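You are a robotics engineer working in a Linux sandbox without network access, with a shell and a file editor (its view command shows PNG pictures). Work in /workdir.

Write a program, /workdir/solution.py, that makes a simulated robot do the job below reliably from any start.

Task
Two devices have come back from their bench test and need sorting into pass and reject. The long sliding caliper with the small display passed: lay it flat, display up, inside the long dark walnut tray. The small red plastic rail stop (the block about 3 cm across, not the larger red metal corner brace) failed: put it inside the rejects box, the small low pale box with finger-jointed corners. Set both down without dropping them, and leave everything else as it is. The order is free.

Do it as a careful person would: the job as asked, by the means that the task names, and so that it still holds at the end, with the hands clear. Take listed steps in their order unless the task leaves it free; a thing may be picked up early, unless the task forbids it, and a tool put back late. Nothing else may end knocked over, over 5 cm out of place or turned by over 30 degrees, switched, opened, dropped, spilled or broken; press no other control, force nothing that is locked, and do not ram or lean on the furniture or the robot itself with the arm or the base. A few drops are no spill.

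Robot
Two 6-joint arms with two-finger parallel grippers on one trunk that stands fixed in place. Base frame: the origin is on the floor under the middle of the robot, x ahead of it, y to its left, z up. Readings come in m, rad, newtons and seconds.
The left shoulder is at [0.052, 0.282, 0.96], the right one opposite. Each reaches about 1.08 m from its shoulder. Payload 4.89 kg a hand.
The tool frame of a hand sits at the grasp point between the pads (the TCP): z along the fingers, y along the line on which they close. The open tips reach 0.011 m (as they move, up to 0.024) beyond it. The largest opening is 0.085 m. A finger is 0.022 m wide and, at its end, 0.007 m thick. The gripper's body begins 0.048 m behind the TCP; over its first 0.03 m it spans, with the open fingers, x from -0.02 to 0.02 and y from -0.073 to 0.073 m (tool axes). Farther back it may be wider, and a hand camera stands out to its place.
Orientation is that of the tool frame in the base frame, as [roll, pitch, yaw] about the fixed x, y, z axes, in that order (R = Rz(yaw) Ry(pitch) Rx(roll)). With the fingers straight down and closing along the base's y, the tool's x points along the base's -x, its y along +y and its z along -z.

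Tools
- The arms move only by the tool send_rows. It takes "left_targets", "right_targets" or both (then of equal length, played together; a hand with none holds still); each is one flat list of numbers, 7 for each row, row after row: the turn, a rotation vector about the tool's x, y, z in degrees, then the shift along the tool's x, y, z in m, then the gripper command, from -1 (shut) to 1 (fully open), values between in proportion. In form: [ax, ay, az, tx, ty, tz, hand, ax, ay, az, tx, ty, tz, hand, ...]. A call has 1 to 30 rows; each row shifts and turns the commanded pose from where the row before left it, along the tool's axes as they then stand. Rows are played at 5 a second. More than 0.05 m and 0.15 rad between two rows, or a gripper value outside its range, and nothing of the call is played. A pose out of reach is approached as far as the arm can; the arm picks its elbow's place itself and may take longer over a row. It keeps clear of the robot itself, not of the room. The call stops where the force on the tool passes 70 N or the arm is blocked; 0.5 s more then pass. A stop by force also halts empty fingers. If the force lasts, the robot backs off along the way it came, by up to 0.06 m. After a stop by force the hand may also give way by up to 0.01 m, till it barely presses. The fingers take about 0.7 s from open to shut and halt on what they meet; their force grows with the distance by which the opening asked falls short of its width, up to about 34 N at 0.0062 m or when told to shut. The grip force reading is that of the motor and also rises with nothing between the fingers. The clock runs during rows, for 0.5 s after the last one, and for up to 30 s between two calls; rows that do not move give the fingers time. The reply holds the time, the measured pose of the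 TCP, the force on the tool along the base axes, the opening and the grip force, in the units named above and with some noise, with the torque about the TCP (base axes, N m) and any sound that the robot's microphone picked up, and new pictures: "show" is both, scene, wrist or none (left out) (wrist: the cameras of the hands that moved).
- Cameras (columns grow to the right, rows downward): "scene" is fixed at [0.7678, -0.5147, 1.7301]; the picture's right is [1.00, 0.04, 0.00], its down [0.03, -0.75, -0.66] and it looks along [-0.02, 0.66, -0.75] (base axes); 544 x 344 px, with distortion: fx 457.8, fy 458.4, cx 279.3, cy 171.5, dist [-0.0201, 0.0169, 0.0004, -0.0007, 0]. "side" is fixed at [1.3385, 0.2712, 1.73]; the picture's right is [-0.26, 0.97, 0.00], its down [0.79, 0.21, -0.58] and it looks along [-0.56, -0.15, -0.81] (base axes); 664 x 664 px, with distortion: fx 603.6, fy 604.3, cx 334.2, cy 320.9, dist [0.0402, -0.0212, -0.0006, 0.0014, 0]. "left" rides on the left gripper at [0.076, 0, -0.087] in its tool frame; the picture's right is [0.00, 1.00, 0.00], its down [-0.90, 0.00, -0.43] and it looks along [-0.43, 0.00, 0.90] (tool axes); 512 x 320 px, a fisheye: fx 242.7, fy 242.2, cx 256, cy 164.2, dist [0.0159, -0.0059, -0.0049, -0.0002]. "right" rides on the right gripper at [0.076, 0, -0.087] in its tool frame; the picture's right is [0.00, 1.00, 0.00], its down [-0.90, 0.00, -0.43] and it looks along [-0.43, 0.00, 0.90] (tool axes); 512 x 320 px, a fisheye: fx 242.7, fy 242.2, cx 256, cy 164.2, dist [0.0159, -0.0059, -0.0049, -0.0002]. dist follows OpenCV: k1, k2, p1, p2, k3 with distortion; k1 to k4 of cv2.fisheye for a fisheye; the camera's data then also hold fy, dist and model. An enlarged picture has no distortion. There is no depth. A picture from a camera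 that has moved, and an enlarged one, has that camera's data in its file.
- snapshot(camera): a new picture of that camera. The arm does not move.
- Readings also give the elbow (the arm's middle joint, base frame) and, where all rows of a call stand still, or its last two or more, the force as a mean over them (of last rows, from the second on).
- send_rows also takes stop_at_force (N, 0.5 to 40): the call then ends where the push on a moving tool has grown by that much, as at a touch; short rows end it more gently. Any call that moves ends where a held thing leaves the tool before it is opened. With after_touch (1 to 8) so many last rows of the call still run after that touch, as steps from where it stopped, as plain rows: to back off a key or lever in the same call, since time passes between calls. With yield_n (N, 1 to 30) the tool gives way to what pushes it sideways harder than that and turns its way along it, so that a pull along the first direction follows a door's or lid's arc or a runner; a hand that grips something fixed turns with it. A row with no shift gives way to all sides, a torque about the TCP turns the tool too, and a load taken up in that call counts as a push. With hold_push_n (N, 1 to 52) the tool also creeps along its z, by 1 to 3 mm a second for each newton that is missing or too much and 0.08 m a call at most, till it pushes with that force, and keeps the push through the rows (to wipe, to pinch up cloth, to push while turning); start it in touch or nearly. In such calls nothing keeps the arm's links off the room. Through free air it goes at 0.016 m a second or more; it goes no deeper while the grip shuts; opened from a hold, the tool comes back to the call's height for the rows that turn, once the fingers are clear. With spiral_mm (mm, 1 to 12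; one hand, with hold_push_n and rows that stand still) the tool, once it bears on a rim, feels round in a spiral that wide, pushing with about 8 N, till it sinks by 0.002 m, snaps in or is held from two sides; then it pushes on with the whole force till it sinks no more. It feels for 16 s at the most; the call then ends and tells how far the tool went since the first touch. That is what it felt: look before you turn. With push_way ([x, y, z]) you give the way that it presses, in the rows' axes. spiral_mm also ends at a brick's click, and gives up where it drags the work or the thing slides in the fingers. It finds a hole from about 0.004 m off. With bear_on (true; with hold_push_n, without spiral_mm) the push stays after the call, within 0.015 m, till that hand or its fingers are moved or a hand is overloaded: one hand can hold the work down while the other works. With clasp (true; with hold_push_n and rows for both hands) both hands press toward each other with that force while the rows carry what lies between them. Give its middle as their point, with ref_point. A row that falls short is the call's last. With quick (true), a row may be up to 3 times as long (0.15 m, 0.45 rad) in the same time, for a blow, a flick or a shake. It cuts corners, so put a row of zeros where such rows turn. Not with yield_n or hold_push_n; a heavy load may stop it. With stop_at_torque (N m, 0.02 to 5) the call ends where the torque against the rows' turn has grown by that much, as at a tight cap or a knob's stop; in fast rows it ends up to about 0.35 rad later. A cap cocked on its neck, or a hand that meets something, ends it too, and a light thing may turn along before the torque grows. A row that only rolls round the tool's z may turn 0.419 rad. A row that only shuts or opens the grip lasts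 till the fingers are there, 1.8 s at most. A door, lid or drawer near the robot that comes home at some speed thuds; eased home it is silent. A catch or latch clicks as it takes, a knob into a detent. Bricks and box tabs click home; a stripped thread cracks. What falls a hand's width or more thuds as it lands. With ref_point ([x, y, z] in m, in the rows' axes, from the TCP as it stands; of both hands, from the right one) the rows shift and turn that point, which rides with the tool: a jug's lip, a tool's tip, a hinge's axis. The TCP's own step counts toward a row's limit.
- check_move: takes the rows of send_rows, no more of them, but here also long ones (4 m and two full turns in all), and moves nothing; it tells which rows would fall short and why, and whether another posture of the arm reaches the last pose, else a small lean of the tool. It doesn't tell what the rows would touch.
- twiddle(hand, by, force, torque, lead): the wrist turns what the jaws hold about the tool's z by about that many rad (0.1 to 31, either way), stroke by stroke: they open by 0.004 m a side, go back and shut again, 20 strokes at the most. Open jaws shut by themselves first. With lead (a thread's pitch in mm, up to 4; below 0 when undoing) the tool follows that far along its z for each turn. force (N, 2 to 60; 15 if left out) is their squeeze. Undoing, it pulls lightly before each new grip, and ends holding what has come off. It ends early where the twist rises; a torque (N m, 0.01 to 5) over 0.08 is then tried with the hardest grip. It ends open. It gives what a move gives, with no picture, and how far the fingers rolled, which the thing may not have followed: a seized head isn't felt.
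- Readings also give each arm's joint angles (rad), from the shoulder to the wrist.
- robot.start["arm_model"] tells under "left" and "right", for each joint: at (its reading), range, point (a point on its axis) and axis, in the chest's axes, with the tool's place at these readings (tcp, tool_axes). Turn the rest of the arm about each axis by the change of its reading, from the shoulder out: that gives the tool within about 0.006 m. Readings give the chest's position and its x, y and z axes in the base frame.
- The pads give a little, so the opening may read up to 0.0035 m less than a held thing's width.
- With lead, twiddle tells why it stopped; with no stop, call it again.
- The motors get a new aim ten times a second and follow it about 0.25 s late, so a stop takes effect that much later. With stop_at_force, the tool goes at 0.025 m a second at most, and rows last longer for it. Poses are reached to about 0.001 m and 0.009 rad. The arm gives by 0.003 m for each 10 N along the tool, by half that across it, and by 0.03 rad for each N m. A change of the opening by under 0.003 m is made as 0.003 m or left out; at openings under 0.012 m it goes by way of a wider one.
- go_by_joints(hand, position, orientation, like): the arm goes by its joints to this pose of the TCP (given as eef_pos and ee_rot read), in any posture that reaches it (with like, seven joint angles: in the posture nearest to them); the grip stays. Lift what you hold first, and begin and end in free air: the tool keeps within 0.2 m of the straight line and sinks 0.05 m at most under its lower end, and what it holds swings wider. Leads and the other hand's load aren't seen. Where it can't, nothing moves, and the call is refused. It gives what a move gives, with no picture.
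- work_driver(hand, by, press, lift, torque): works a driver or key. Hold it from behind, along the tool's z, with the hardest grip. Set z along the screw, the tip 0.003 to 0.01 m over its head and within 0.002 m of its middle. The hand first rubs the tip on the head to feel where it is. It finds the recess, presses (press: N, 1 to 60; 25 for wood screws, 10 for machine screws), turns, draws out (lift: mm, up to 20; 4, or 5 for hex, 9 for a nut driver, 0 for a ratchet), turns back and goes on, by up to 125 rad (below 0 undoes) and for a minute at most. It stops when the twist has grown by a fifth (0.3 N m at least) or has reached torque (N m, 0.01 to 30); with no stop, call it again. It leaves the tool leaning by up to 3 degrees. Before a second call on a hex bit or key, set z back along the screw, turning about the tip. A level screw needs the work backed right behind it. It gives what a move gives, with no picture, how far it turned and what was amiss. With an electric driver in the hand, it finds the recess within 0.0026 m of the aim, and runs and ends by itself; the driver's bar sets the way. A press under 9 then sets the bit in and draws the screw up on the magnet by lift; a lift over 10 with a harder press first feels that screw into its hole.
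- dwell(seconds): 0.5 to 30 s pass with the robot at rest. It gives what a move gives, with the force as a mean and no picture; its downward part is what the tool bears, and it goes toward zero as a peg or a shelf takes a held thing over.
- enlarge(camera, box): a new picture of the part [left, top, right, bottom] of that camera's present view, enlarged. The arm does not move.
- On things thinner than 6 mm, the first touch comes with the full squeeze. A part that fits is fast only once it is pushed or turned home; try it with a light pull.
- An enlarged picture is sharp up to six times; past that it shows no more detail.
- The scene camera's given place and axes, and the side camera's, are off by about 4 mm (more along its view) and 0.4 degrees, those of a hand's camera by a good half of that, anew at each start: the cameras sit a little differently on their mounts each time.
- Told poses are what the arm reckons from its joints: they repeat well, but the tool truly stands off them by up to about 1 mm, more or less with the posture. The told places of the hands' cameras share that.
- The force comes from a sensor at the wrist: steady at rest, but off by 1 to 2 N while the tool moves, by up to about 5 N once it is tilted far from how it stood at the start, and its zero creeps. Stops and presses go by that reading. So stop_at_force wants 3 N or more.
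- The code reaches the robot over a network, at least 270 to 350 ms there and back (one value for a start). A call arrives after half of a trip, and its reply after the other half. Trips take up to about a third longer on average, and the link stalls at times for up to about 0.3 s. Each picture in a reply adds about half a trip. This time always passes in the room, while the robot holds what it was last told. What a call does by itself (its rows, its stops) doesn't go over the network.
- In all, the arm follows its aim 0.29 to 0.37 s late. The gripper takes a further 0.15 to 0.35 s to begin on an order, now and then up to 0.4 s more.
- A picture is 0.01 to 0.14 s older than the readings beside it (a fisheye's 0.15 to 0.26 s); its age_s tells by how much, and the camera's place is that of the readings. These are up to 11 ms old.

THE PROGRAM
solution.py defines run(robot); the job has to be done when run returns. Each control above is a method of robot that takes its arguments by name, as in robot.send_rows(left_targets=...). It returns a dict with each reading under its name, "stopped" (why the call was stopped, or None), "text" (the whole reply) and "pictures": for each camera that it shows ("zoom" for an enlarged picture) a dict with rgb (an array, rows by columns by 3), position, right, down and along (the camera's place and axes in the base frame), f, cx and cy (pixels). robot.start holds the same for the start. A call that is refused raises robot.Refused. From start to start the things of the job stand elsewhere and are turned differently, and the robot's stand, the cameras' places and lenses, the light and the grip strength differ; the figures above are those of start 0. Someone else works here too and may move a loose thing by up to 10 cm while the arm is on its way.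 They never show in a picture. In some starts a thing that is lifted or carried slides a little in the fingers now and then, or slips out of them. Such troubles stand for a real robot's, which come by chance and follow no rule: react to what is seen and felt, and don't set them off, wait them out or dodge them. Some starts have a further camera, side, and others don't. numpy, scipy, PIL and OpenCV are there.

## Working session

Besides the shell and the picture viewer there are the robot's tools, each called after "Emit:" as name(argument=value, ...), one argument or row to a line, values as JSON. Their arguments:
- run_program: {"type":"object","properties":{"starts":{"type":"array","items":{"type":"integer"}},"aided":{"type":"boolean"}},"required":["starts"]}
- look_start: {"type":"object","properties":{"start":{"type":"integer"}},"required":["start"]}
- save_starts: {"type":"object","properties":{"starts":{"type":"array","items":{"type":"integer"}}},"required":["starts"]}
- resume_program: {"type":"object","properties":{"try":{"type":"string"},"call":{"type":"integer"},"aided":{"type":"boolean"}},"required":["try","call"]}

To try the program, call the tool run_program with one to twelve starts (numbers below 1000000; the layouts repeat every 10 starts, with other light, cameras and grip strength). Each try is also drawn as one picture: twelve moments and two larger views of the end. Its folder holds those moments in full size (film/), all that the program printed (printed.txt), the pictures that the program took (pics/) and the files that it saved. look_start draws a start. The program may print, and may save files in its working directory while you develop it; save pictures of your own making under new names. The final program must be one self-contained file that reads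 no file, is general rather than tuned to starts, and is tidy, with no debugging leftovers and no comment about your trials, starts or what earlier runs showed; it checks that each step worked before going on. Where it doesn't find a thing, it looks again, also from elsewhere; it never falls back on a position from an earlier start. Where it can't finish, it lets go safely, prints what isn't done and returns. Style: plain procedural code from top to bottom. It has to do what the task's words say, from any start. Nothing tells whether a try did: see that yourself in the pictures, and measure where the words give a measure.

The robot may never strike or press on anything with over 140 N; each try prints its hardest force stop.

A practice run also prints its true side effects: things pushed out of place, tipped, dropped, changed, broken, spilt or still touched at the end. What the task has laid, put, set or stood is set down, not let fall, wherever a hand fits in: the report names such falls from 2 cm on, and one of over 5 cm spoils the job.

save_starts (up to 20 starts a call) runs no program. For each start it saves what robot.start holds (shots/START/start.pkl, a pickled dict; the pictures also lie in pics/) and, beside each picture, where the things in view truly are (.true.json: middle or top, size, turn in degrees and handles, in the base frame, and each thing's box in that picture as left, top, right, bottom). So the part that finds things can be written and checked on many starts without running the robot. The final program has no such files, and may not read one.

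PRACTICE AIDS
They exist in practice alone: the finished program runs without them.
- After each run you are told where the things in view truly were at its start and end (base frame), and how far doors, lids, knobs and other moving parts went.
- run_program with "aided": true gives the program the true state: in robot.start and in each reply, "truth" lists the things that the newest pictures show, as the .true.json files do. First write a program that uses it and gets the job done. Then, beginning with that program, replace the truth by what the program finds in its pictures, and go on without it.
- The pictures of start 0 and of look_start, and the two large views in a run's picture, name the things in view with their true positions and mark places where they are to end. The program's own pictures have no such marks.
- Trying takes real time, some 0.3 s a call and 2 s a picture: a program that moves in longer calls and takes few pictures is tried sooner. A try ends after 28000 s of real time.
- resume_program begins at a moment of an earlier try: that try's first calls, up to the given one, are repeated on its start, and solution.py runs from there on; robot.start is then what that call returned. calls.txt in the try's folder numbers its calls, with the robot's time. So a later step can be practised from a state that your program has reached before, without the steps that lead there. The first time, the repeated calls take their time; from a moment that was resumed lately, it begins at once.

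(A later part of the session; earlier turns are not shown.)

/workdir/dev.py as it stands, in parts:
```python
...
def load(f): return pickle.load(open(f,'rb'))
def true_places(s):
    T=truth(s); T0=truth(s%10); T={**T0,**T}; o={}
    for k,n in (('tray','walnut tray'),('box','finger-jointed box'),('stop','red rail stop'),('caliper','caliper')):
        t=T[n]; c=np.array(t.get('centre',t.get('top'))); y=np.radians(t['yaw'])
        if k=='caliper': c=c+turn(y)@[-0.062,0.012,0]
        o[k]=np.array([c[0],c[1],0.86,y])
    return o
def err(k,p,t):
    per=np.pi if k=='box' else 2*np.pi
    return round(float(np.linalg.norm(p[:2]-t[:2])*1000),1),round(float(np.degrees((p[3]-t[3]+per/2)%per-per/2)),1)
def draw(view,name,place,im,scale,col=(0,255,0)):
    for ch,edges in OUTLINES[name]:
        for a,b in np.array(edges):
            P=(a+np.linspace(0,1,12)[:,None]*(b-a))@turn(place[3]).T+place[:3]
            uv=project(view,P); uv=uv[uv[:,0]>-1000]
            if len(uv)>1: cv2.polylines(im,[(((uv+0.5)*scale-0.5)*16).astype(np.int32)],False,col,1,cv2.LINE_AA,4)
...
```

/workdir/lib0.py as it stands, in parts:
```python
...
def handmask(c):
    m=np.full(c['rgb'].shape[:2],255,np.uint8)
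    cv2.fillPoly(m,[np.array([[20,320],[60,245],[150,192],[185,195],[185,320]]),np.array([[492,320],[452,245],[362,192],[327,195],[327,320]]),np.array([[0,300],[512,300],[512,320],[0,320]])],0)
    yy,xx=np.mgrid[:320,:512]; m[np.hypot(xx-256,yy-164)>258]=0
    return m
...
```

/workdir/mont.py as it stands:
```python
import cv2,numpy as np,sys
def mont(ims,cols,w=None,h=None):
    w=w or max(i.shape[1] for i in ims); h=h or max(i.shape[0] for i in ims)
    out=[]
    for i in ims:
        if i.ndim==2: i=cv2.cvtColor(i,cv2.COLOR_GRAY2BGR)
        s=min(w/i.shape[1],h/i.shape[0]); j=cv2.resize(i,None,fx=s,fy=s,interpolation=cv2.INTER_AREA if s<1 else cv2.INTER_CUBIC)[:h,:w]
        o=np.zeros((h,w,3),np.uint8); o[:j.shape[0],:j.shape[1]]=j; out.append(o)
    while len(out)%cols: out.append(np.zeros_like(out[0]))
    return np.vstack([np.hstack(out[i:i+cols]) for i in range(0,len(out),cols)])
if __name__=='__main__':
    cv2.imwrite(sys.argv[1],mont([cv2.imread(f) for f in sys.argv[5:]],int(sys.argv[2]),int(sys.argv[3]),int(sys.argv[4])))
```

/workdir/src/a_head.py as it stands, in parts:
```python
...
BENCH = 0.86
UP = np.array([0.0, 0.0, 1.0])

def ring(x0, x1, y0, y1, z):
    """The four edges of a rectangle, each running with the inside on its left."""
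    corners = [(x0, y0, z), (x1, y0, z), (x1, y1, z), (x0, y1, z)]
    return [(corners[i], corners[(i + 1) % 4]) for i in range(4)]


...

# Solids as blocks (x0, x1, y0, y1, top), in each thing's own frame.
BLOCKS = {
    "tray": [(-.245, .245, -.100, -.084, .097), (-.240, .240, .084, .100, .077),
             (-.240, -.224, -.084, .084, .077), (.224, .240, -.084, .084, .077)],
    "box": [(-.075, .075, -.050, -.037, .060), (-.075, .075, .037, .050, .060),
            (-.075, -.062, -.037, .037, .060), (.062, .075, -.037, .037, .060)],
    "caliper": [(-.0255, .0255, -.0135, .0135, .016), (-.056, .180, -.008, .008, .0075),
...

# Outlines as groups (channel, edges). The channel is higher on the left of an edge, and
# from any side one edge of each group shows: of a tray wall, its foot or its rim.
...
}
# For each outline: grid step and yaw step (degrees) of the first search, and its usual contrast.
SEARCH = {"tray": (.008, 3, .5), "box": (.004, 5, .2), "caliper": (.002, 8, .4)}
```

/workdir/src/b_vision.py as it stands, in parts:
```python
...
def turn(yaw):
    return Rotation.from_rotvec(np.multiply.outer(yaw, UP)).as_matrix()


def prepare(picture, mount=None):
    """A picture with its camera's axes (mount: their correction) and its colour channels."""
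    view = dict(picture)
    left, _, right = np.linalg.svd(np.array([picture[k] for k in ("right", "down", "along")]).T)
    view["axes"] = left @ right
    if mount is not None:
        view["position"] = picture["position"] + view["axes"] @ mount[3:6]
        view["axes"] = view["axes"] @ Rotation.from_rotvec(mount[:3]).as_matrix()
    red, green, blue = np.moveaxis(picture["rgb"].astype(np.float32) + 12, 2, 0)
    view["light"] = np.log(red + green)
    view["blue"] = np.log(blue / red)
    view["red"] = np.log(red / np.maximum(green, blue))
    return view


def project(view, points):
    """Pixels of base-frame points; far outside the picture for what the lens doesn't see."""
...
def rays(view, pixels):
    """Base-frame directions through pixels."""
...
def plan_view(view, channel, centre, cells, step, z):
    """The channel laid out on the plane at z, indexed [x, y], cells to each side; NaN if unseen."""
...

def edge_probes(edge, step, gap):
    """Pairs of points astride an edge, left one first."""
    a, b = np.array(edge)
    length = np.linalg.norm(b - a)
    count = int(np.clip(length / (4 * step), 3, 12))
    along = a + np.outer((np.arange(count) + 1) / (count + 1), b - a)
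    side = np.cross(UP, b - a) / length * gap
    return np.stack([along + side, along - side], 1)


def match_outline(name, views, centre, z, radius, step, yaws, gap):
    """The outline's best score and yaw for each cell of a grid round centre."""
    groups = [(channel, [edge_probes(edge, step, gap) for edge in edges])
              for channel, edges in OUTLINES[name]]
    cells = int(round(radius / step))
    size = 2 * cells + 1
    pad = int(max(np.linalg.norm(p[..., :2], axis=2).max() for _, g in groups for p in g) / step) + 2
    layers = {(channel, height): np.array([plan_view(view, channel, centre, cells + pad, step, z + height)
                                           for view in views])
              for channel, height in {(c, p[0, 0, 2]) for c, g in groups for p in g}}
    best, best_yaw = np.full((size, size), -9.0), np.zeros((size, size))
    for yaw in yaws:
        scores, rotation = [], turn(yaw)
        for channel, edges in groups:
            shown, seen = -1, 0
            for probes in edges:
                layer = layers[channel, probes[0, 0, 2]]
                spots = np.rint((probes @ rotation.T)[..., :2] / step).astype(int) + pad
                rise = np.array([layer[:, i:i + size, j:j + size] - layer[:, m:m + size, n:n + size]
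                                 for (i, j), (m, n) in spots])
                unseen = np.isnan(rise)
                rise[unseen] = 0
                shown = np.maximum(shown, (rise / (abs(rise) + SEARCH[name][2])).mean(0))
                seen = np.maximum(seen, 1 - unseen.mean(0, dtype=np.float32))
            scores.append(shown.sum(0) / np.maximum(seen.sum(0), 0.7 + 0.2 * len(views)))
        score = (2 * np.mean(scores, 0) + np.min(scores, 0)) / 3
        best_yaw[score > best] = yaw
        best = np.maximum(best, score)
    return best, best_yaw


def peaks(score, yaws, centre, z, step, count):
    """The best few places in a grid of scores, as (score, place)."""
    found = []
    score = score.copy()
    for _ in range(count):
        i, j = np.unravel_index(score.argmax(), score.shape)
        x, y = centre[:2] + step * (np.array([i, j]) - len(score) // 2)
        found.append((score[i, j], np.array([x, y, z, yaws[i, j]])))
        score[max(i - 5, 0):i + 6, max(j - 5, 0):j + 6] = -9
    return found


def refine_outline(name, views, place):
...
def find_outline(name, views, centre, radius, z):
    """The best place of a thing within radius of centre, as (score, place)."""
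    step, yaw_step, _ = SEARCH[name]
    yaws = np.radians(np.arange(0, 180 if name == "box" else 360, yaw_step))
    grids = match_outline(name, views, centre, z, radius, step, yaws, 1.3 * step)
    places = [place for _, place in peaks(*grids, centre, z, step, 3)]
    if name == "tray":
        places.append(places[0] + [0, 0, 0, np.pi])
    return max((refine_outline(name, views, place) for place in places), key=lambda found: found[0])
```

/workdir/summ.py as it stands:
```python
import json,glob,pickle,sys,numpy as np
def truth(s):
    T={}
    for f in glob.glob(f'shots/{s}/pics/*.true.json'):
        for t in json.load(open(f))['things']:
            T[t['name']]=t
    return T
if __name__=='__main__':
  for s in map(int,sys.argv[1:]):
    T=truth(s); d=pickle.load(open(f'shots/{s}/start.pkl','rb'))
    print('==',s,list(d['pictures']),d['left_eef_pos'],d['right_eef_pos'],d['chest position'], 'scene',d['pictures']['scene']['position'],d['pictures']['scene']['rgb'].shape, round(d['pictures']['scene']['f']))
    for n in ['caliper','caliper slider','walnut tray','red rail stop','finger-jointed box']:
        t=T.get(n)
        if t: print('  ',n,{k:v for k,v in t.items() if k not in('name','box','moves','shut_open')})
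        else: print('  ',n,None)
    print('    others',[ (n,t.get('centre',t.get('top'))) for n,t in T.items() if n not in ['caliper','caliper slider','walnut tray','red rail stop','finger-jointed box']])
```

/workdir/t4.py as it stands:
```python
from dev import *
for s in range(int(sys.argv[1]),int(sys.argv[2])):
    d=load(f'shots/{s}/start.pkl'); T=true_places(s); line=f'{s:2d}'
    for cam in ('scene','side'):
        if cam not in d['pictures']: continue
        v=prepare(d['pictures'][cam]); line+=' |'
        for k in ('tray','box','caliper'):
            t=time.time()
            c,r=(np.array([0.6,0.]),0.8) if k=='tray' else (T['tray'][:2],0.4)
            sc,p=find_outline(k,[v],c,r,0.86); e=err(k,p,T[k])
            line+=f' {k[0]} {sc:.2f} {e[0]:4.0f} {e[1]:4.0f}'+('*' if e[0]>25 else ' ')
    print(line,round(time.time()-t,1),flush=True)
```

View /workdir/v/m.png

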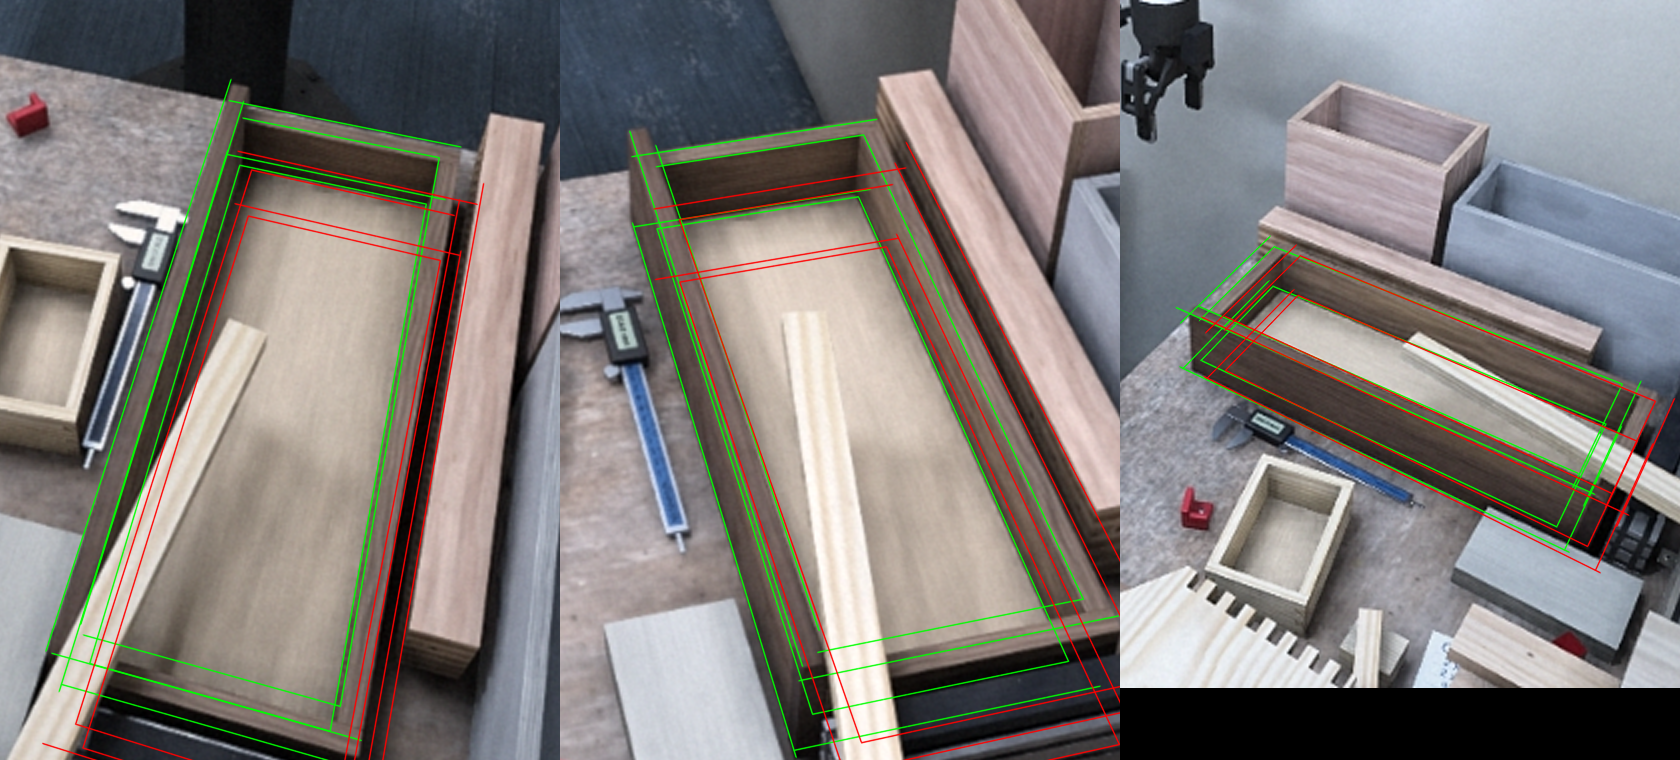

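```bash
cd /workdir; python3 - <<'E'
s=open('src/a_head.py').read()
i=s.index('def ring'); j=s.index('# Solids as blocks')
s=s[:i]+'''def ring(channel, x0, x1, y0, y1, foot, top, sign):
    """A rectangle's four edges; the channel is higher inside for sign 1, outside for -1."""
    corners = np.array([(x0, y0), (x1, y0), (x1, y1), (x0, y1), (x0, y0)])
    return [(channel, *corners[k:k + 2][::sign], foot, top) for k in range(4)]


'''+s[j:]
i=s.index('# Outlines as groups'); j=s.index('# For each outline')
s=s[:i]+'''# Outlines as edges (channel, from, to, foot, top), the channel being higher on their left.
# A camera on that side sees the edge at its foot, any other at its top.
OUTLINES = {
    "tray": ring("pale", -.224, .224, -.084, .084, .009, .097, 1)[:1]
    + ring("pale", -.224, .224, -.084, .084, .009, .075, 1)[1:]
    + ring("light", -.245, .245, -.1, .1, 0, .097, -1)[:1],
    "box": ring("light", -.075, .075, -.05, .05, .06, .06, 1)
    + ring("light", -.062, .062, -.037, .037, .06, .06, -1),
    "caliper": ring("light", -.020, .016, -.007, .007, .016, .016, 1)
    + ring("light", -.0255, .0255, -.0135, .0135, .0075, .016, -1)
    + ring("blue", .032, .14, -.0055, .0055, .0075, .0075, 1)[::2],
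}
'''+s[j:]
open('src/a_head.py','w').write(s)
s=open('src/b_vision.py').read()
s=s.replace('''    view["blue"] =''','''    view["pale"] = np.log(green) + 3 * cv2.blur(np.log(green / red), (2, 2))
    view["blue"] =''').replace('cv2.blur(np.log(green / red), (2, 2))','np.log(green / red)')
i=s.index('def edge_probes'); j=s.index('def peaks')
s=s[:i]+'''def match_outline(name, views, centre, z, radius, step, yaws, gap):
    """The outline's best score and yaw for each cell of a grid round centre."""
    edges = OUTLINES[name]
    cells = int(round(radius / step))
    size = 2 * cells + 1
    pad = int((max(np.hypot(*end) for edge in edges for end in edge[1:3]) + gap) / step) + 2
    layers = {(channel, height): np.array([plan_view(view, channel, centre, cells + pad, step, z + height)
                                           for view in views])
              for channel, height in {(edge[0], height) for edge in edges for height in edge[3:]}}
    grid = centre[:2] + step * (np.dstack(np.mgrid[:size, :size]) - cells)
    eyes = np.array([view["position"][:2] for view in views])
    best, best_yaw = np.full((size, size), -9.0), np.zeros((size, size))
    for yaw in yaws:
        scores, rotation = [], turn(yaw)[:2, :2]
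        for channel, start, end, foot, top in edges:
            start, run = rotation @ start, rotation @ (end - start)
            left = np.array([-run[1], run[0]]) / np.hypot(*run)
            count = int(np.clip(np.hypot(*run) / (4 * step), 3, 12))
            along = start + np.outer((np.arange(count) + 1) / (count + 1), run)
            spots = np.rint(np.c_[along + gap * left, along - gap * left] / step).astype(int) + pad
            rises = [np.array([layer[:, i:i + size, j:j + size] - layer[:, m:m + size, n:n + size]
                               for i, j, m, n in spots])
                     for layer in [layers[channel, height] for height in sorted({foot, top})]]
            rise = rises[0]
            if foot != top:
                rise = np.where(((eyes - start) @ left)[:, None, None] > grid @ left, rise, rises[1])
            unseen = np.isnan(rise)
            rise[unseen] = 0
            seen = len(views) - unseen.sum((0, 1), dtype=np.float32) / count
            total = (rise / (abs(rise) + SEARCH[name][2])).sum((0, 1)) / count
            scores.append(total / np.maximum(seen, 0.7 + 0.2 * len(views)))
        score = (2 * np.mean(scores, 0) + np.min(scores, 0)) / 3
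        best_yaw[score > best] = yaw
        best = np.maximum(best, score)
    return best, best_yaw


'''+s[j:]
open('src/b_vision.py','w').write(s)
s=open('dev.py').read()
s=s.replace('''    for ch,edges in OUTLINES[name]:
        for a,b in np.array(edges):
''','''    for ch,a0,b0,f,t in OUTLINES[name]:
        for z in {f,t}:
            a,b=np.r_[a0,z],np.r_[b0,z]
''')
open('dev.py','w').write(s)
E
time python3 t4.py 0 20
```

```text
 0 | t 0.27    6   -0  b 0.31    4    1  c 0.26    6    1  | t 0.27   14  178  b 0.34    3   -1  c 0.37    4   -0  2.3
 1 | t 0.30   20    1  b 0.38    3   -0  c 0.30    1    1  | t 0.24  255   -0* b 0.25    7    0  c 0.23    9   -2  2.1
 2 | t 0.32   28    1* b 0.40    5    1  c 0.43    6    0  | t 0.32    3    0  b 0.30    5    1  c 0.42    4    0  2.3
 3 | t 0.26   18    2  b 0.35   14   -0  c 0.44   16   -1  | t 0.27   30    1* b 0.34    1    2  c 0.18    6   -1  1.8
 4 | t 0.24    8   -0  b 0.30    5   -1  c 0.29    3   -1  | t 0.30   76    1* b 0.35    3   -1  c 0.48    4    1  1.9
 5 | t 0.31   25    1  b 0.49    7    1  c 0.39    8    1  | t 0.23    9   -0  b 0.37    6    1  c 0.20  402 -112* 1.8
 6 | t 0.20   11  179  b 0.47   10    0  c 0.36   10   -1  | t 0.28   20    0  b 0.32   23    0  c 0.41    6    1  2.0
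 7 | t 0.27   18  180  b 0.31    8    1  c 0.41    8   -1  | t 0.30    9    0  b 0.33    6    1  c 0.48    6   -0  1.9
 8 | t 0.26   24  177  b 0.45   18    1  c 0.26   16   -0  | t 0.23    6    1  b 0.34    4    0  c 0.42    6    1  2.1
 9 | t 0.28  204    1* b 0.36    8    0  c 0.32   10    2  | t 0.26   98 -179* b 0.31    9   -1  c 0.16  532  -84* 2.1
10 | t 0.23   32  180* b 0.44   12   -1  c 0.26   13   -0  | t 0.25   14  177  b 0.37    4    0  c 0.33    3   -0  2.1
11 | t 0.28   22   -0  b 0.44    3    0  c 0.29    4    4  | t 0.21  220   94* b 0.42    3    0  c 0.29    4   -4  1.9
12 | t 0.26   93    2* b 0.36    4    1  c 0.49    3    0  | t 0.29   16    0  b 0.27    1    2  c 0.15  327   76* 2.6
13 | t 0.22    4    0  b 0.39    6   -0  c 0.45    5   -0  | t 0.26  205    1* b 0.34    8    0  c 0.28    9   -1  2.3
14 | t 0.33  264    0* b 0.38    3    1  c 0.17  436  -99* | t 0.28   10    0  b 0.27   10   -3  c 0.39    8    1  2.0
15 | t 0.31    8   -1  b 0.42    7   -1  c 0.45    7   -0  | t 0.31    6   -0  b 0.27    6   -1  c 0.40    3    0  2.2
16 | t 0.15  998  -42* b 0.37    2    1  c 0.22    4   -2  | t 0.19 1091  165* b 0.28    2    0  c 0.39    2   -1  2.0
17 | t 0.22   13   -6  b 0.45    8   -2  c 0.27    8   -0  | t 0.31   24   -0  b 0.37    2   -0  c 0.44    1    1  2.1
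18 | t 0.31   26    0* b 0.46    3    1  c 0.16  484  -88* | t 0.30   26   -0* b 0.29    1    1  c 0.40    2   -1  2.1
19 | t 0.22    7   -1  b 0.38    8    0  c 0.27   10   -6  | t 0.33   22    0  b 0.30    4   -0  c 0.53    4   -0  2.1
real	2m20.530s
user	2m7.132s
sys	0m12.661s
```

```bash
cd /workdir; cat > src/c_survey.py <<'E'


# ---------------------------------------------------------------- the red stop

def corners(blocks):
    return np.array([corner for x0, x1, y0, y1, top in blocks
                     for corner in itertools.product((x0, x1), (y0, y1), (0, top))])


def red_blobs(view):
    """The outlines (pixels) of the strongly red patches in a view."""
    red = cv2.blur(np.nan_to_num(view["red"]), (2, 2), anchor=(0, 0))
    red = cv2.blur(red, (2, 2), anchor=(1, 1))
    count, labels = cv2.connectedComponents((red > 0.38).astype(np.uint8))
    strong = np.bincount(labels[red > 0.55], minlength=count)
    return [np.argwhere(labels == k)[:, ::-1] for k in range(1, count) if strong[k] >= 6]


def spot_stops(view):
    """Where red patches of the stop's size would stand on the bench, the best fitting first."""
    spots = []
    for blob in red_blobs(view):
        ways = rays(view, blob)
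        way = ways.mean(0)
        distance = (BENCH + 0.015 - view["position"][2]) / min(way[2], -0.2)
        across = 2 * distance * np.linalg.norm(ways - way, axis=1).max()
        if 0.022 < across < 0.062:
            spots.append((abs(across - 0.044), view["position"] + distance * way))
    return [spot for _, spot in sorted(spots, key=lambda item: item[0])]


def fit_stop(views, near, z):
    """Fit the stop, lying on any side on a surface at z, to its silhouettes round near.

    Gives (misfit in m, position, rotation), or None where no view shows it.
    """
    normals, eyes = [], []
    for view in views:
        aim = near - view["position"]
        distance = np.linalg.norm(aim)
        ways = [rays(view, blob) for blob in red_blobs(view)]
        ways = [w for w in ways if np.linalg.norm(w.mean(0) * distance - aim) < 0.03]
        if ways:
            ways = np.vstack(ways)
            first = np.cross(aim, [1, 0, 0])
            first, second = [v / np.linalg.norm(v) for v in (first, np.cross(aim, first))]
            for angle in np.linspace(0, 2 * np.pi, 20, endpoint=False):
                side = np.cos(angle) * first + np.sin(angle) * second
                normal = side - (ways @ side / (ways @ aim)).max() * aim
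                normals.append(normal / np.linalg.norm(normal))
                eyes.append(view["position"])
    if not normals:
        return None
    normals = np.array(normals)
    touches = (normals * eyes).sum(1)
    shape = corners(BLOCKS["stop"]) - [0, 0, 0.015]
    fits = []
    for face in np.unique(ConvexHull(shape).equations.round(5), axis=0):
        lying = Rotation.align_vectors([-UP], [face[:3]])[0].as_matrix()
        for yaw in np.radians(np.arange(0, 360, 6)):
            rotation = turn(yaw) @ lying
            reach = (normals @ rotation @ shape.T).max(1) - 0.0007
            wanted = touches - reach - normals[:, 2] * (z - face[3])
            weight = np.ones(len(wanted))
            for _ in range(3):
                xy = np.linalg.lstsq(normals[:, :2] * weight[:, None], wanted * weight, rcond=None)[0]
                miss = abs(normals[:, :2] @ xy - wanted)
                weight = 1 / np.sqrt(miss + 0.0005)
            fits.append((miss.mean(), np.r_[xy, z - face[3]], rotation))
    return min(fits, key=lambda fit: fit[0])


# ---------------------------------------------------------------- calibration and heights

def texture(view, centre, cells, step, z):
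    """A plan view with even local contrast, and where it is valid."""
    light = plan_view(view, "light", centre, cells, step, z)
    valid = np.isfinite(light)
    light[~valid] = 0
    detail = (light - cv2.blur(light, (7, 7))) * cv2.erode(valid.astype(np.uint8), np.ones((7, 7)))
    detail /= np.sqrt(cv2.blur(detail ** 2, (7, 7)) + 0.015 ** 2)
    return detail, cv2.erode(valid.astype(np.uint8), np.ones((9, 9)))


def calibrate(views, centre):
    """The turn and shift of a hand camera on its mount that make its views of the bench agree."""
    cells, step = 200, 0.0015
    plans = [texture(view, centre, cells, step, BENCH) for view in views]
    greys = [np.clip(128 + 70 * cv2.GaussianBlur(plan, (0, 0), 1), 0, 255).astype(np.uint8)
             for plan, _ in plans]
    pairs = []
    for a, b in itertools.combinations(range(len(views)), 2):
        both = cv2.erode(plans[a][1] & plans[b][1], np.ones((13, 13)))
        here = cv2.goodFeaturesToTrack(greys[a], 200, 0.01, 10, mask=both, blockSize=9)
        if here is None:
            continue
        there, tracked, error = cv2.calcOpticalFlowPyrLK(greys[a], greys[b], here, None, maxLevel=2)
        back = cv2.calcOpticalFlowPyrLK(greys[b], greys[a], there, None, maxLevel=2)[0]
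        good = ((tracked > 0) & (error < 22) & (np.linalg.norm(back - here, axis=2) < 0.5)).ravel()
        pair = []
        for view, spots in ((views[a], here), (views[b], there)):
            points = np.c_[centre[:2] + step * (spots[good, 0, ::-1] - cells), np.full(good.sum(), BENCH)]
            pair.append((view, (points - view["position"]) @ view["axes"]))
        pairs.append(pair)

    def landing(view, ways, mount):
        eye = view["position"] + view["axes"] @ mount[3:6]
        ways = ways @ (view["axes"] @ Rotation.from_rotvec(mount[:3]).as_matrix()).T
        return eye[:2] + ways[:, :2] * (BENCH - eye[2]) / ways[:, 2:]

    def misfit(mount):
        gaps = [(landing(*a, mount) - landing(*b, mount)).ravel() / 0.0004 for a, b in pairs]
        return np.concatenate(gaps + [mount[:3] / 0.004, mount[3:] / 0.002])

    mount = np.zeros(6)
    for scale in (6, 2, 1):
        mount = least_squares(misfit, mount, loss="cauchy", f_scale=scale, x_scale=0.001).x
    return mount


def measure_heights(views, centre):
    """For each map cell, the height at which the views agree on what they see there."""
    best = np.zeros((2 * MAP_CELLS + 1,) * 2, np.float32)
    heights = np.full_like(best, BENCH)
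    for z in BENCH + np.arange(0, 0.22, 0.003):
        plans = [texture(view, centre, MAP_CELLS, MAP_STEP, z) for view in views]
        count = sum(valid for _, valid in plans).astype(np.float32)
        details = [detail * valid for detail, valid in plans]
        energy = cv2.blur(sum(detail ** 2 for detail in details), (7, 7))
        common = cv2.blur(sum(details) ** 2, (7, 7)) - energy
        agreement = common / (np.maximum(count - 1, 1) * (energy + 0.1 * count + 1e-6))
        agreement *= np.clip((count - 1) / (count + 0.5), 0, 1) * (count >= 3)
        heights[agreement > best] = z
        best = np.maximum(best, agreement)
    return heights, best
E
cat >> src/a_head.py <<'E'

MAP_STEP, MAP_CELLS = 0.002, 210
E
cat >> dev.py <<'E'
def hv(p,mount=None):
    from lib0 import handmask
    v=prepare(p,mount)
    if p.get('model')=='fisheye':
        m=handmask(p)==0
        for ch in ('light','pale','blue','red'): v[ch][m]=np.nan
    return v
def hshow(H,ok=None):
    im=cv2.applyColorMap(np.clip((H-0.85)/0.22*255,0,255).astype(np.uint8),cv2.COLORMAP_TURBO)
    if ok is not None: im[~ok]=0
    return im[::-1,::-1]
E
cat > t6.py <<'E'
from dev import *
P=[load(f'runs/003_start4/v{k:02d}.pkl') for k in (0,1,2,3,4,5,14,16)]
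c=np.array([0.83,0.12]); T=true_places(4)
t=time.time(); m=calibrate([hv(p) for p in P],c); print(m,time.time()-t)
V=[hv(p,m) for p in P]
for k in ('tray','box','caliper'):
    t=time.time(); sc,p=find_outline(k,V,c,0.25,0.86); print(k,sc,p,err(k,p,T[k]),time.time()-t)
print(refine_outline('tray',V,T['tray']+[0,0,0,np.pi]))
print([spot_stops(v) for v in V[:4]])
t=time.time(); f=fit_stop(V,spot_stops(V[3])[0],0.86); print(f[0],f[1],Rotation.from_matrix(f[2]).as_euler('xyz',degrees=True),T['stop'],time.time()-t)
for k in (3,4,5):
    f=fit_stop(V[k:k+1],spot_stops(V[3])[0],0.86); print(f[0],f[1],Rotation.from_matrix(f[2]).as_euler('xyz',degrees=True))
t=time.time(); H,B=measure_heights(V,c); print(time.time()-t)
cv2.imwrite('v/m.png',mont([hshow(H,B>0.3),hshow(H,B>0.4),hshow(H,B>0.5)],3,560,560))
E
python3 t6.py
```

```text
[ 0.0008 -0.0001 -0.0016  0.0025 -0.0018  0.0023] 0.39922213554382324
tray 0.2808994948863983 [0.906  0.232  0.86   6.2884] (2.0, 0.3) 1.6396701335906982
box 0.36615094542503357 [ 0.896  -0.005   0.86    0.8029] (1.4, 0.0) 1.0280377864837646
caliper 0.3644213378429413 [ 0.7955  0.1005  0.86   -0.014 ] (0.7, -0.8) 6.583510398864746
(np.float64(0.24141274392604828), array([0.908 , 0.234 , 0.86  , 3.1678]))
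[[array([ 0.7668, -0.0488,  0.875 ]), array([ 1.2408, -0.0393,  0.875 ])], [array([ 0.7679, -0.048 ,  0.875 ])], [array([ 0.7676, -0.0489,  0.875 ])], [array([ 0.7673, -0.049 ,  0.875 ])]]
0.001655546118157662 [ 0.7637 -0.0475  0.876 ] [-48. -90.   0.] [ 0.766  -0.049   0.86   -2.4435] 0.07065415382385254
0.0006049949090104704 [ 0.7691 -0.0518  0.874 ] [ -90.    0. -138.]
0.0010965406435597066 [ 0.763  -0.0479  0.876 ] [-54. -90.   0.]
0.0010683470046844667 [ 0.7653 -0.0484  0.876 ] [-54. -90.   0.]
1.877206802368164<sys>:0: UserWarning: Gimbal lock detected. Setting third angle to zero since it is not possible to uniquely determine all angles.
```

View /workdir/v/m.png

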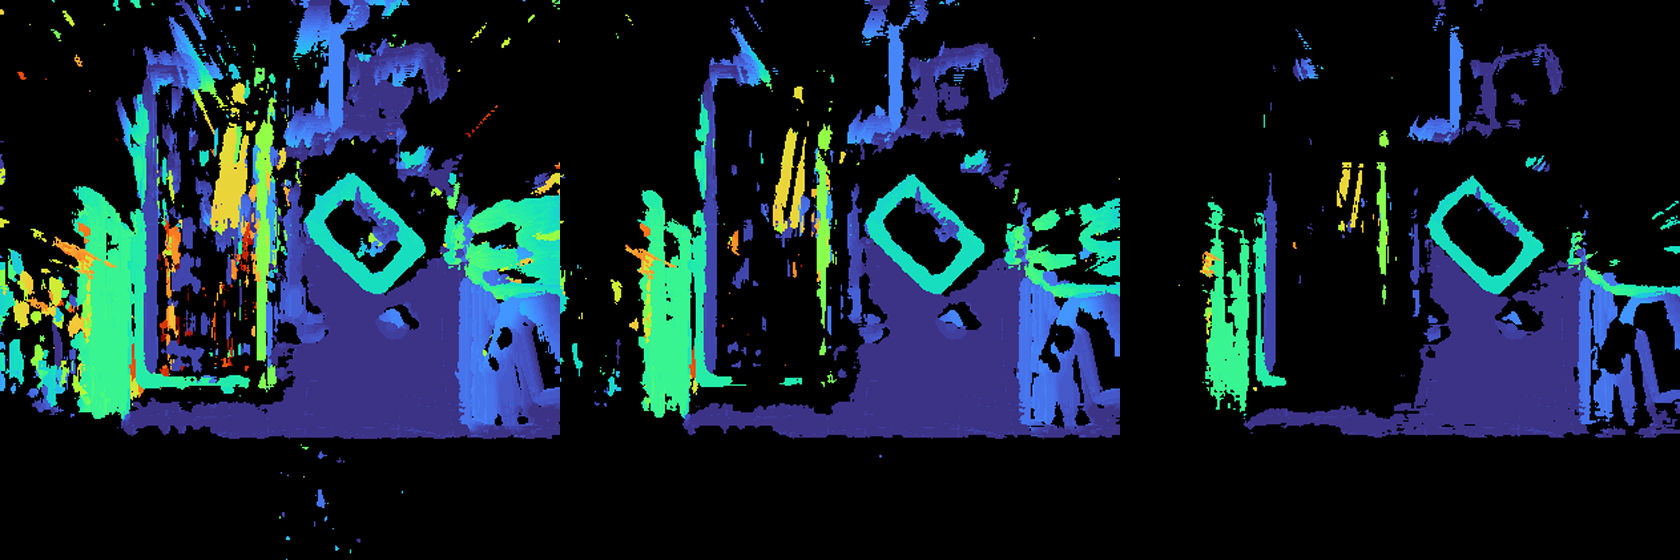

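```bash
cd /workdir; python3 - <<'E'
s=open('src/b_vision.py').read()
s=s.replace('''        scores, rotation = [], turn(yaw)[:2, :2]
''','''        scores, weights, rotation = [], [], turn(yaw)[:2, :2]
''').replace('''            total = (rise / (abs(rise) + SEARCH[name][2])).sum((0, 1)) / count
            scores.append(total / np.maximum(seen, 0.7 + 0.2 * len(views)))
        score = (2 * np.mean(scores, 0) + np.min(scores, 0)) / 3
''','''            total = (rise / (abs(rise) + SEARCH[name][2])).sum((0, 1)) / count
            scores.append(total / np.maximum(seen, 0.01))
            weights.append(np.minimum(seen / (0.4 + 0.2 * len(views)), 1))
        scores, weights = np.array(scores), np.array(weights)
        mean = (scores * weights).sum(0) / np.maximum(weights.sum(0), 0.75 * len(edges))
        score = mean + ((scores - mean) * weights).min(0) / 3
''').replace('''    grids = match_outline(name, views, centre, z, radius, step, yaws, 1.3 * step)
''','''    grids = match_outline(name, views[::1 + len(views) // 4], centre, z, radius, step, yaws, 1.3 * step)
''')
open('src/b_vision.py','w').write(s)
s=open('src/c_survey.py').read()
s=s.replace('''fits.append((miss.mean(), np.r_[xy, z - face[3]], rotation))''','''foot = np.r_[xy, z - face[3]] - 0.015 * rotation[:, 2]
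            fits.append((miss.mean() + 0.0003 * (rotation[2, 2] < 0.99), foot, rotation))''')
s=s.replace('''    return heights, best
''','''    sure = best > 0.4
    layer = np.where(sure, heights, 0).astype(np.float32)
    company = sum(cv2.blur((abs(layer - z) < 0.009).astype(np.float32), (11, 11)) * (abs(layer - z) <= 0.003)
                  for z in BENCH + np.arange(0.0015, 0.22, 0.006))
    return np.where(sure & (company > 0.25), heights, BENCH)
''')
open('src/c_survey.py','w').write(s)
E
cat > src/d_arm.py <<'E'


# ---------------------------------------------------------------- the arm and the gripper

def tool_axes(pose):
    lean = Rotation.from_rotvec(np.concatenate([pose[..., 4:], 0 * pose[..., :1]], -1))
    return lean.as_matrix() @ turn(pose[..., 3]) @ np.diag([-1.0, 1.0, -1.0])


def tool_pose(position, axes):
    way = axes[..., 2]
    lean = np.cross(-UP, way) / np.sinc(np.arccos(np.clip(-way[..., 2:], -1, 1)) / np.pi)
    upright = Rotation.from_rotvec(-lean).as_matrix() @ axes
    yaw = np.arctan2(-upright[..., 1, 0], -upright[..., 0, 0])
    return np.concatenate([position, yaw[..., None], lean[..., :2]], -1)


def pose_now(state):
    reading, hand = state["reading"], state["hand"]
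    axes = Rotation.from_euler("xyz", reading[hand + "_ee_rot"]).as_matrix()
    return tool_pose(np.array(reading[hand + "_eef_pos"]), axes)


def raised(pose, height):
    return pose + np.multiply.outer(height, [0, 0, 1, 0, 0, 0])


def bearing(state, point):
    """The direction of a point from the working arm's base."""
    way = point[..., :2] - state["bases"][state["hand"]][:2]
    return np.arctan2(way[..., 1], way[..., 0])


def overreach(state, poses):
    """How far poses lie beyond the working arm's comfortable stretch; below 0 within it."""
    offset = WRIST_OFFSET if state["hand"] == "left" else -WRIST_OFFSET
    way = tool_axes(poses)[..., 2]
    wrist = poses[..., :3] - WRIST_TO_TCP * way - state["bases"][state["hand"]]
    heading = (np.arctan2(wrist[..., 1], wrist[..., 0])
               + np.arcsin(np.clip(offset / np.hypot(wrist[..., 0], wrist[..., 1]), -1, 1)))
    across = turn(heading)[..., 1]
    link = np.cross(way, across)
    link *= WRIST_LINK / np.linalg.norm(link, axis=-1, keepdims=True)
    return np.linalg.norm(wrist - link + offset * across, axis=-1) - STRETCH


def attainable(state, poses):
    roll = poses[..., 3] - bearing(state, poses)
    return (overreach(state, poses) < 0) & (abs(roll) < 2.5) & (abs(poses[..., 3]) < 2.9)


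def pulled_in(state, poses):
    """The poses, drawn level toward the arm's base until they are in reach."""
    poses = np.array(poses, float)
    for _ in range(4):
        excess = np.maximum(overreach(state, poses), 0)
        poses[..., :3] -= 1.1 * excess[..., None] * turn(bearing(state, poses))[..., 0]
    return poses


def line(start, end, count=12):
    return start + np.linspace(0, 1, count)[:, None] * (end - start)


def tip_reach(opening):
    """How far the fingertips stand beyond the TCP."""
    return np.sqrt(0.0575 ** 2 - (opening / 2 - 0.0055) ** 2) - 0.033


def prism(outline, x0, x1):
    """Points on the skin of an outline [(y, z), ...] that is drawn out from x0 to x1."""
    outline = np.array(outline)
    rim = np.vstack([line(a, b, 2 + int(np.linalg.norm(b - a) / 0.007))[1:]
                     for a, b in zip(outline, np.roll(outline, 1, 0))])
    return np.array([(x, y, z) for x in np.linspace(x0, x1, 2 + int((x1 - x0) / 0.009)) for y, z in rim])


def gripper_parts(opening):
    """Point sets in the tool frame: the fingers and the palm, then what lies behind them."""
    y, tip = opening / 2, tip_reach(opening)
    swing = np.arccos((y - 0.0055) / 0.0575) - 0.99
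    knuckle_y, knuckle_z = 0.0306 + 0.0317 * np.cos(swing), -0.0835 + 0.0317 * np.sin(swing)
    pad = prism([(y, tip), (y + .007, tip), (y + .013, tip - .007), (y + .013, tip - .038),
                 (y, tip - .038)], -.011, .011)
    links = prism([(y, tip - .038), (y + .013, tip - .036), (y + .029, tip - .044),
                   (y + .032, tip - .051), (knuckle_y + .006, knuckle_z + .002),
                   (knuckle_y + .003, knuckle_z - .006), (.015, -.08)], -.0145, .0145)
    palm = prism([(0, -.048), (0.6 * y + .016, -.046), (.043, -.083), (0, -.1)], -.02, .02)
    barrel = np.array([(.04 * np.cos(a), .04 * np.sin(a), z) for a in np.arange(24) * np.pi / 12
                       for z in (-.1, -.12, -.145, -.17, -.2)])
    behind = [(-.017, -.083), (.017, -.083), (.017, -.118), (-.017, -.118)]
    return ([part * [1, side, 1] for part in (pad, links, palm) for side in (1, -1)]
            + [barrel, prism(behind, -.056, -.034), prism(behind, .062, .097)])


def block_points(name):
    """Point sets, one for each block of a thing, in its own frame."""
    return [prism([(y0, 0), (y1, 0), (y1, top), (y0, top)], x0, x1) for x0, x1, y0, y1, top in BLOCKS[name]]


def send(state, rows, **options):
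    """Play rows with the present grip; True if nothing stopped them."""
    grip = float(np.clip(state["opening"][state["hand"]] / 0.0425 - 1, -1, 1))
    for first in range(0, len(rows), 30):
        targets = [float(value) for row in rows[first:first + 30] for value in (*row, grip)]
        state["reading"] = state["robot"].send_rows(**{state["hand"] + "_targets": targets}, **options)
        if state["reading"]["stopped"]:
            return False
    return True


def follow(state, path, step=0.035, **options):
    """Move along a path of poses, easing in and out; True if the tool got to its end."""
    path = np.vstack([pose_now(state), path])
    legs = np.diff(path, axis=0)
    effort = np.maximum(np.linalg.norm(legs[:, :3], axis=1) / step,
                        (abs(legs[:, 3]) + np.linalg.norm(legs[:, 4:], axis=1)) / min(0.14, 8 * step))
    marks = np.r_[0, np.cumsum(effort + 1e-6)]
    pace = np.ones(int(marks[-1]) + 3)
    pace[[0, -1, 1, -2]] = 0.3, 0.3, 0.7, 0.7
    done = marks[-1] * np.r_[0, np.cumsum(pace)] / max(pace.sum(), 1e-6)
    poses = np.stack([np.interp(done, marks, column) for column in path.T], 1)
    axes = tool_axes(poses)
    turns = Rotation.from_matrix(axes[:-1].transpose(0, 2, 1) @ axes[1:]).as_rotvec(degrees=True)
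    shifts = np.einsum("nij,ni->nj", axes[:-1], np.diff(poses[:, :3], axis=0))
    if not send(state, np.vstack([np.c_[turns, shifts], np.zeros((1, 6))]), **options):
        return False
    miss = pose_now(state) - path[-1]
    return np.linalg.norm(miss[:3]) < 0.004 and np.linalg.norm(miss[3:]) < 0.04


def set_opening(state, opening):
    state["opening"][state["hand"]] = opening
    send(state, np.zeros((4, 6)))


def rise(state, z, **options):
    """Go up to the height z, straight as far as the arm reaches."""
    here = pose_now(state)
    if here[2] > z - 0.003:
        return True
    return follow(state, pulled_in(state, line(here, raised(here, z - here[2])))[1:], **options)


def travel(state, pose):
    """Take the empty hand to a pose, passing over everything on the bench."""
    rise(state, HIGH, step=0.025)
    above = raised(pose, max(HIGH - pose[2], 0))
    arrived = follow(state, pulled_in(state, line(pose_now(state), above))[1:], 0.045)
    if arrived and pose[2] < HIGH - 0.003:
        arrived = follow(state, pulled_in(state, line(above, pose))[1:], 0.025)
    return arrived


def rest(state):
    """Draw the working hand back from the bench, out of the other's way."""
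    pose = state["homes"][state["hand"]].copy()
    base = state["bases"][state["hand"]]
    pose[:2] = base[:2] + (pose[:2] - base[:2]) * min(1, 0.4 / np.linalg.norm(pose[:2] - base[:2]))
    pose[2] = max(pose[2], HIGH + 0.04)
    if np.linalg.norm(pose_now(state)[:3] - pose[:3]) > 0.01:
        travel(state, pose)
E
cat >> src/a_head.py <<'E'
HIGH = BENCH + 0.25
WRIST_TO_TCP, WRIST_LINK, WRIST_OFFSET, STRETCH = 0.242, 0.1, 0.134, 0.808
# Survey views: metres ahead of and left of the spot, height over HIGH, yaw and forward lean.
SURVEY = [(-.07, .10, .02, -1.2, .1), (.05, .06, 0, -1.57, 0), (-.03, .03, .05, -.6, 0),
          (.07, .01, 0, 0, .1), (-.09, -.01, .02, 0, .2), (-.02, -.04, .04, .6, 0),
          (.04, -.05, 0, 1.57, 0), (-.06, -.10, .01, 1.2, .1)]
E
cat > src/e_look.py <<'E'


# ---------------------------------------------------------------- looking with the hand

def hand_view(state, picture, pose):
    """A hand camera's picture, with the gripper and its load blanked out."""
    view = prepare(picture, state["mounts"].get(state["hand"]))
    hidden = np.zeros(view["light"].shape, np.uint8)
    for part in gripper_parts(state["reading"][state["hand"] + "_opening"])[:6] + state["load"]:
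        pixels = project(view, pose[:3] + part @ tool_axes(pose).T)
        pixels = pixels[pixels[:, 0] > -5000].astype(np.int32)
        if len(pixels):
            hull = cv2.convexHull(pixels)
            cv2.fillConvexPoly(hidden, hull, 1)
            cv2.polylines(hidden, [hull], True, 1, int(0.06 * view["f"]))
    for channel in ("light", "pale", "blue", "red"):
        view[channel][hidden > 0] = np.nan
    return view


def snapshot(state):
    return state["robot"].snapshot(camera=state["hand"])["pictures"][state["hand"]], pose_now(state)


def survey(state, spot):
    """Look at a spot from many sides; gives the views, with the camera calibrated by them."""
    heading = bearing(state, spot)
    ahead, left = turn(heading)[:2, :2].T
    shots = []
    for forward, aside, height, yaw, lean in SURVEY:
        pose = np.r_[spot[:2] + forward * ahead + aside * left, HIGH + height, heading + yaw, -lean * left]
        travel(state, pulled_in(state, pose))
        shots.append(snapshot(state))
    if state["hand"] not in state["mounts"]:
        state["mounts"][state["hand"]] = calibrate([hand_view(state, *shot) for shot in shots], spot)
    return [hand_view(state, *shot) for shot in shots]
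E
cat > rec.py <<'E'


# ==== development recorder
import pickle as _pk, time as _tm
class _Rec:
    def __init__(s, robot): s.r=robot; s.start=robot.start; s.Refused=robot.Refused; s.log=[('start',{},robot.start)]
    def __getattr__(s, n):
        f=getattr(s.r,n)
        def g(**kw):
            o=f(**kw); s.log.append((n,kw,o))
            if o.get('stopped'): print('  [call %d t=%.1f] stopped:'%(len(s.log)-1,o.get('t',-1)),o['stopped'])
            for l in o.get('text','').split('\n'):
                if any(w in l for w in ('sound','heard','thud','short','click')): print('  [call %d]'%(len(s.log)-1),l[:200])
            return o
        return g
_run=run
def run(robot):
    r=_Rec(robot)
    try: _run(r)
    finally: _pk.dump(r.log,open('log.pkl','wb'))
E
cat src/*.py > solution.py; cat >> solution.py <<'E'
def run(robot):
    import pickle
    st={"robot":robot,"reading":robot.start,"mounts":{},"load":[],"opening":{"left":.085,"right":.085},"bases":{},"homes":{}}
    for h in ("left","right"):
        st["hand"]=h; st["homes"][h]=pose_now(st); st["bases"][h]=np.array(robot.start["chest position"])+robot.start["arm_model"][h]["point"][0]
    T={t["name"]:np.array(t.get("centre",t.get("top"))) for t in robot.start["truth"]}
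    yaw=np.radians([t["yaw"] for t in robot.start["truth"] if t["name"]=="caliper"][0])
    out=[]
    for a,b in ((T["red rail stop"],T["finger-jointed box"]),(T["caliper"]+turn(yaw)@[-.062,.012,0],T["walnut tray"]+turn(yaw)@[-.08,0,0])):
        h=min(st["bases"],key=lambda h:max(np.linalg.norm((p-st["bases"][h])[:2]) for p in (a,b)))
        st["hand"]="left" if h=="right" else "right"; rest(st); st["hand"]=h
        V=survey(st,(a+b)/2); print(h,st["mounts"][h].round(4),st["reading"]["t"])
        out.append(((a+b)/2,[{k:(x.astype(np.float16) if k in ("light","pale","blue","red") else x) for k,x in v.items()} for v in V]))
    rest(st)
    pickle.dump(out,open("surveys.pkl","wb"))
E
cat rec.py >> solution.py; python3 -c "
from dev import *
p=np.array([0.5,0.1,1.1,2.0,0.2,-0.3]); print(tool_pose(p[:3],tool_axes(p)), sum(len(x) for x in gripper_parts(0.05)), sum(len(x) for x in block_points('caliper')))
st={'hand':'left','bases':{'left':np.array([0.06,0.42,0.96])}}; print(overreach(st,np.array([0.8492,0.0655,1.0344,0,0,0])))
"
```

```text
[ 0.5  0.1  1.1  2.   0.2 -0.3] 1080 584
0.01036135689299078
```

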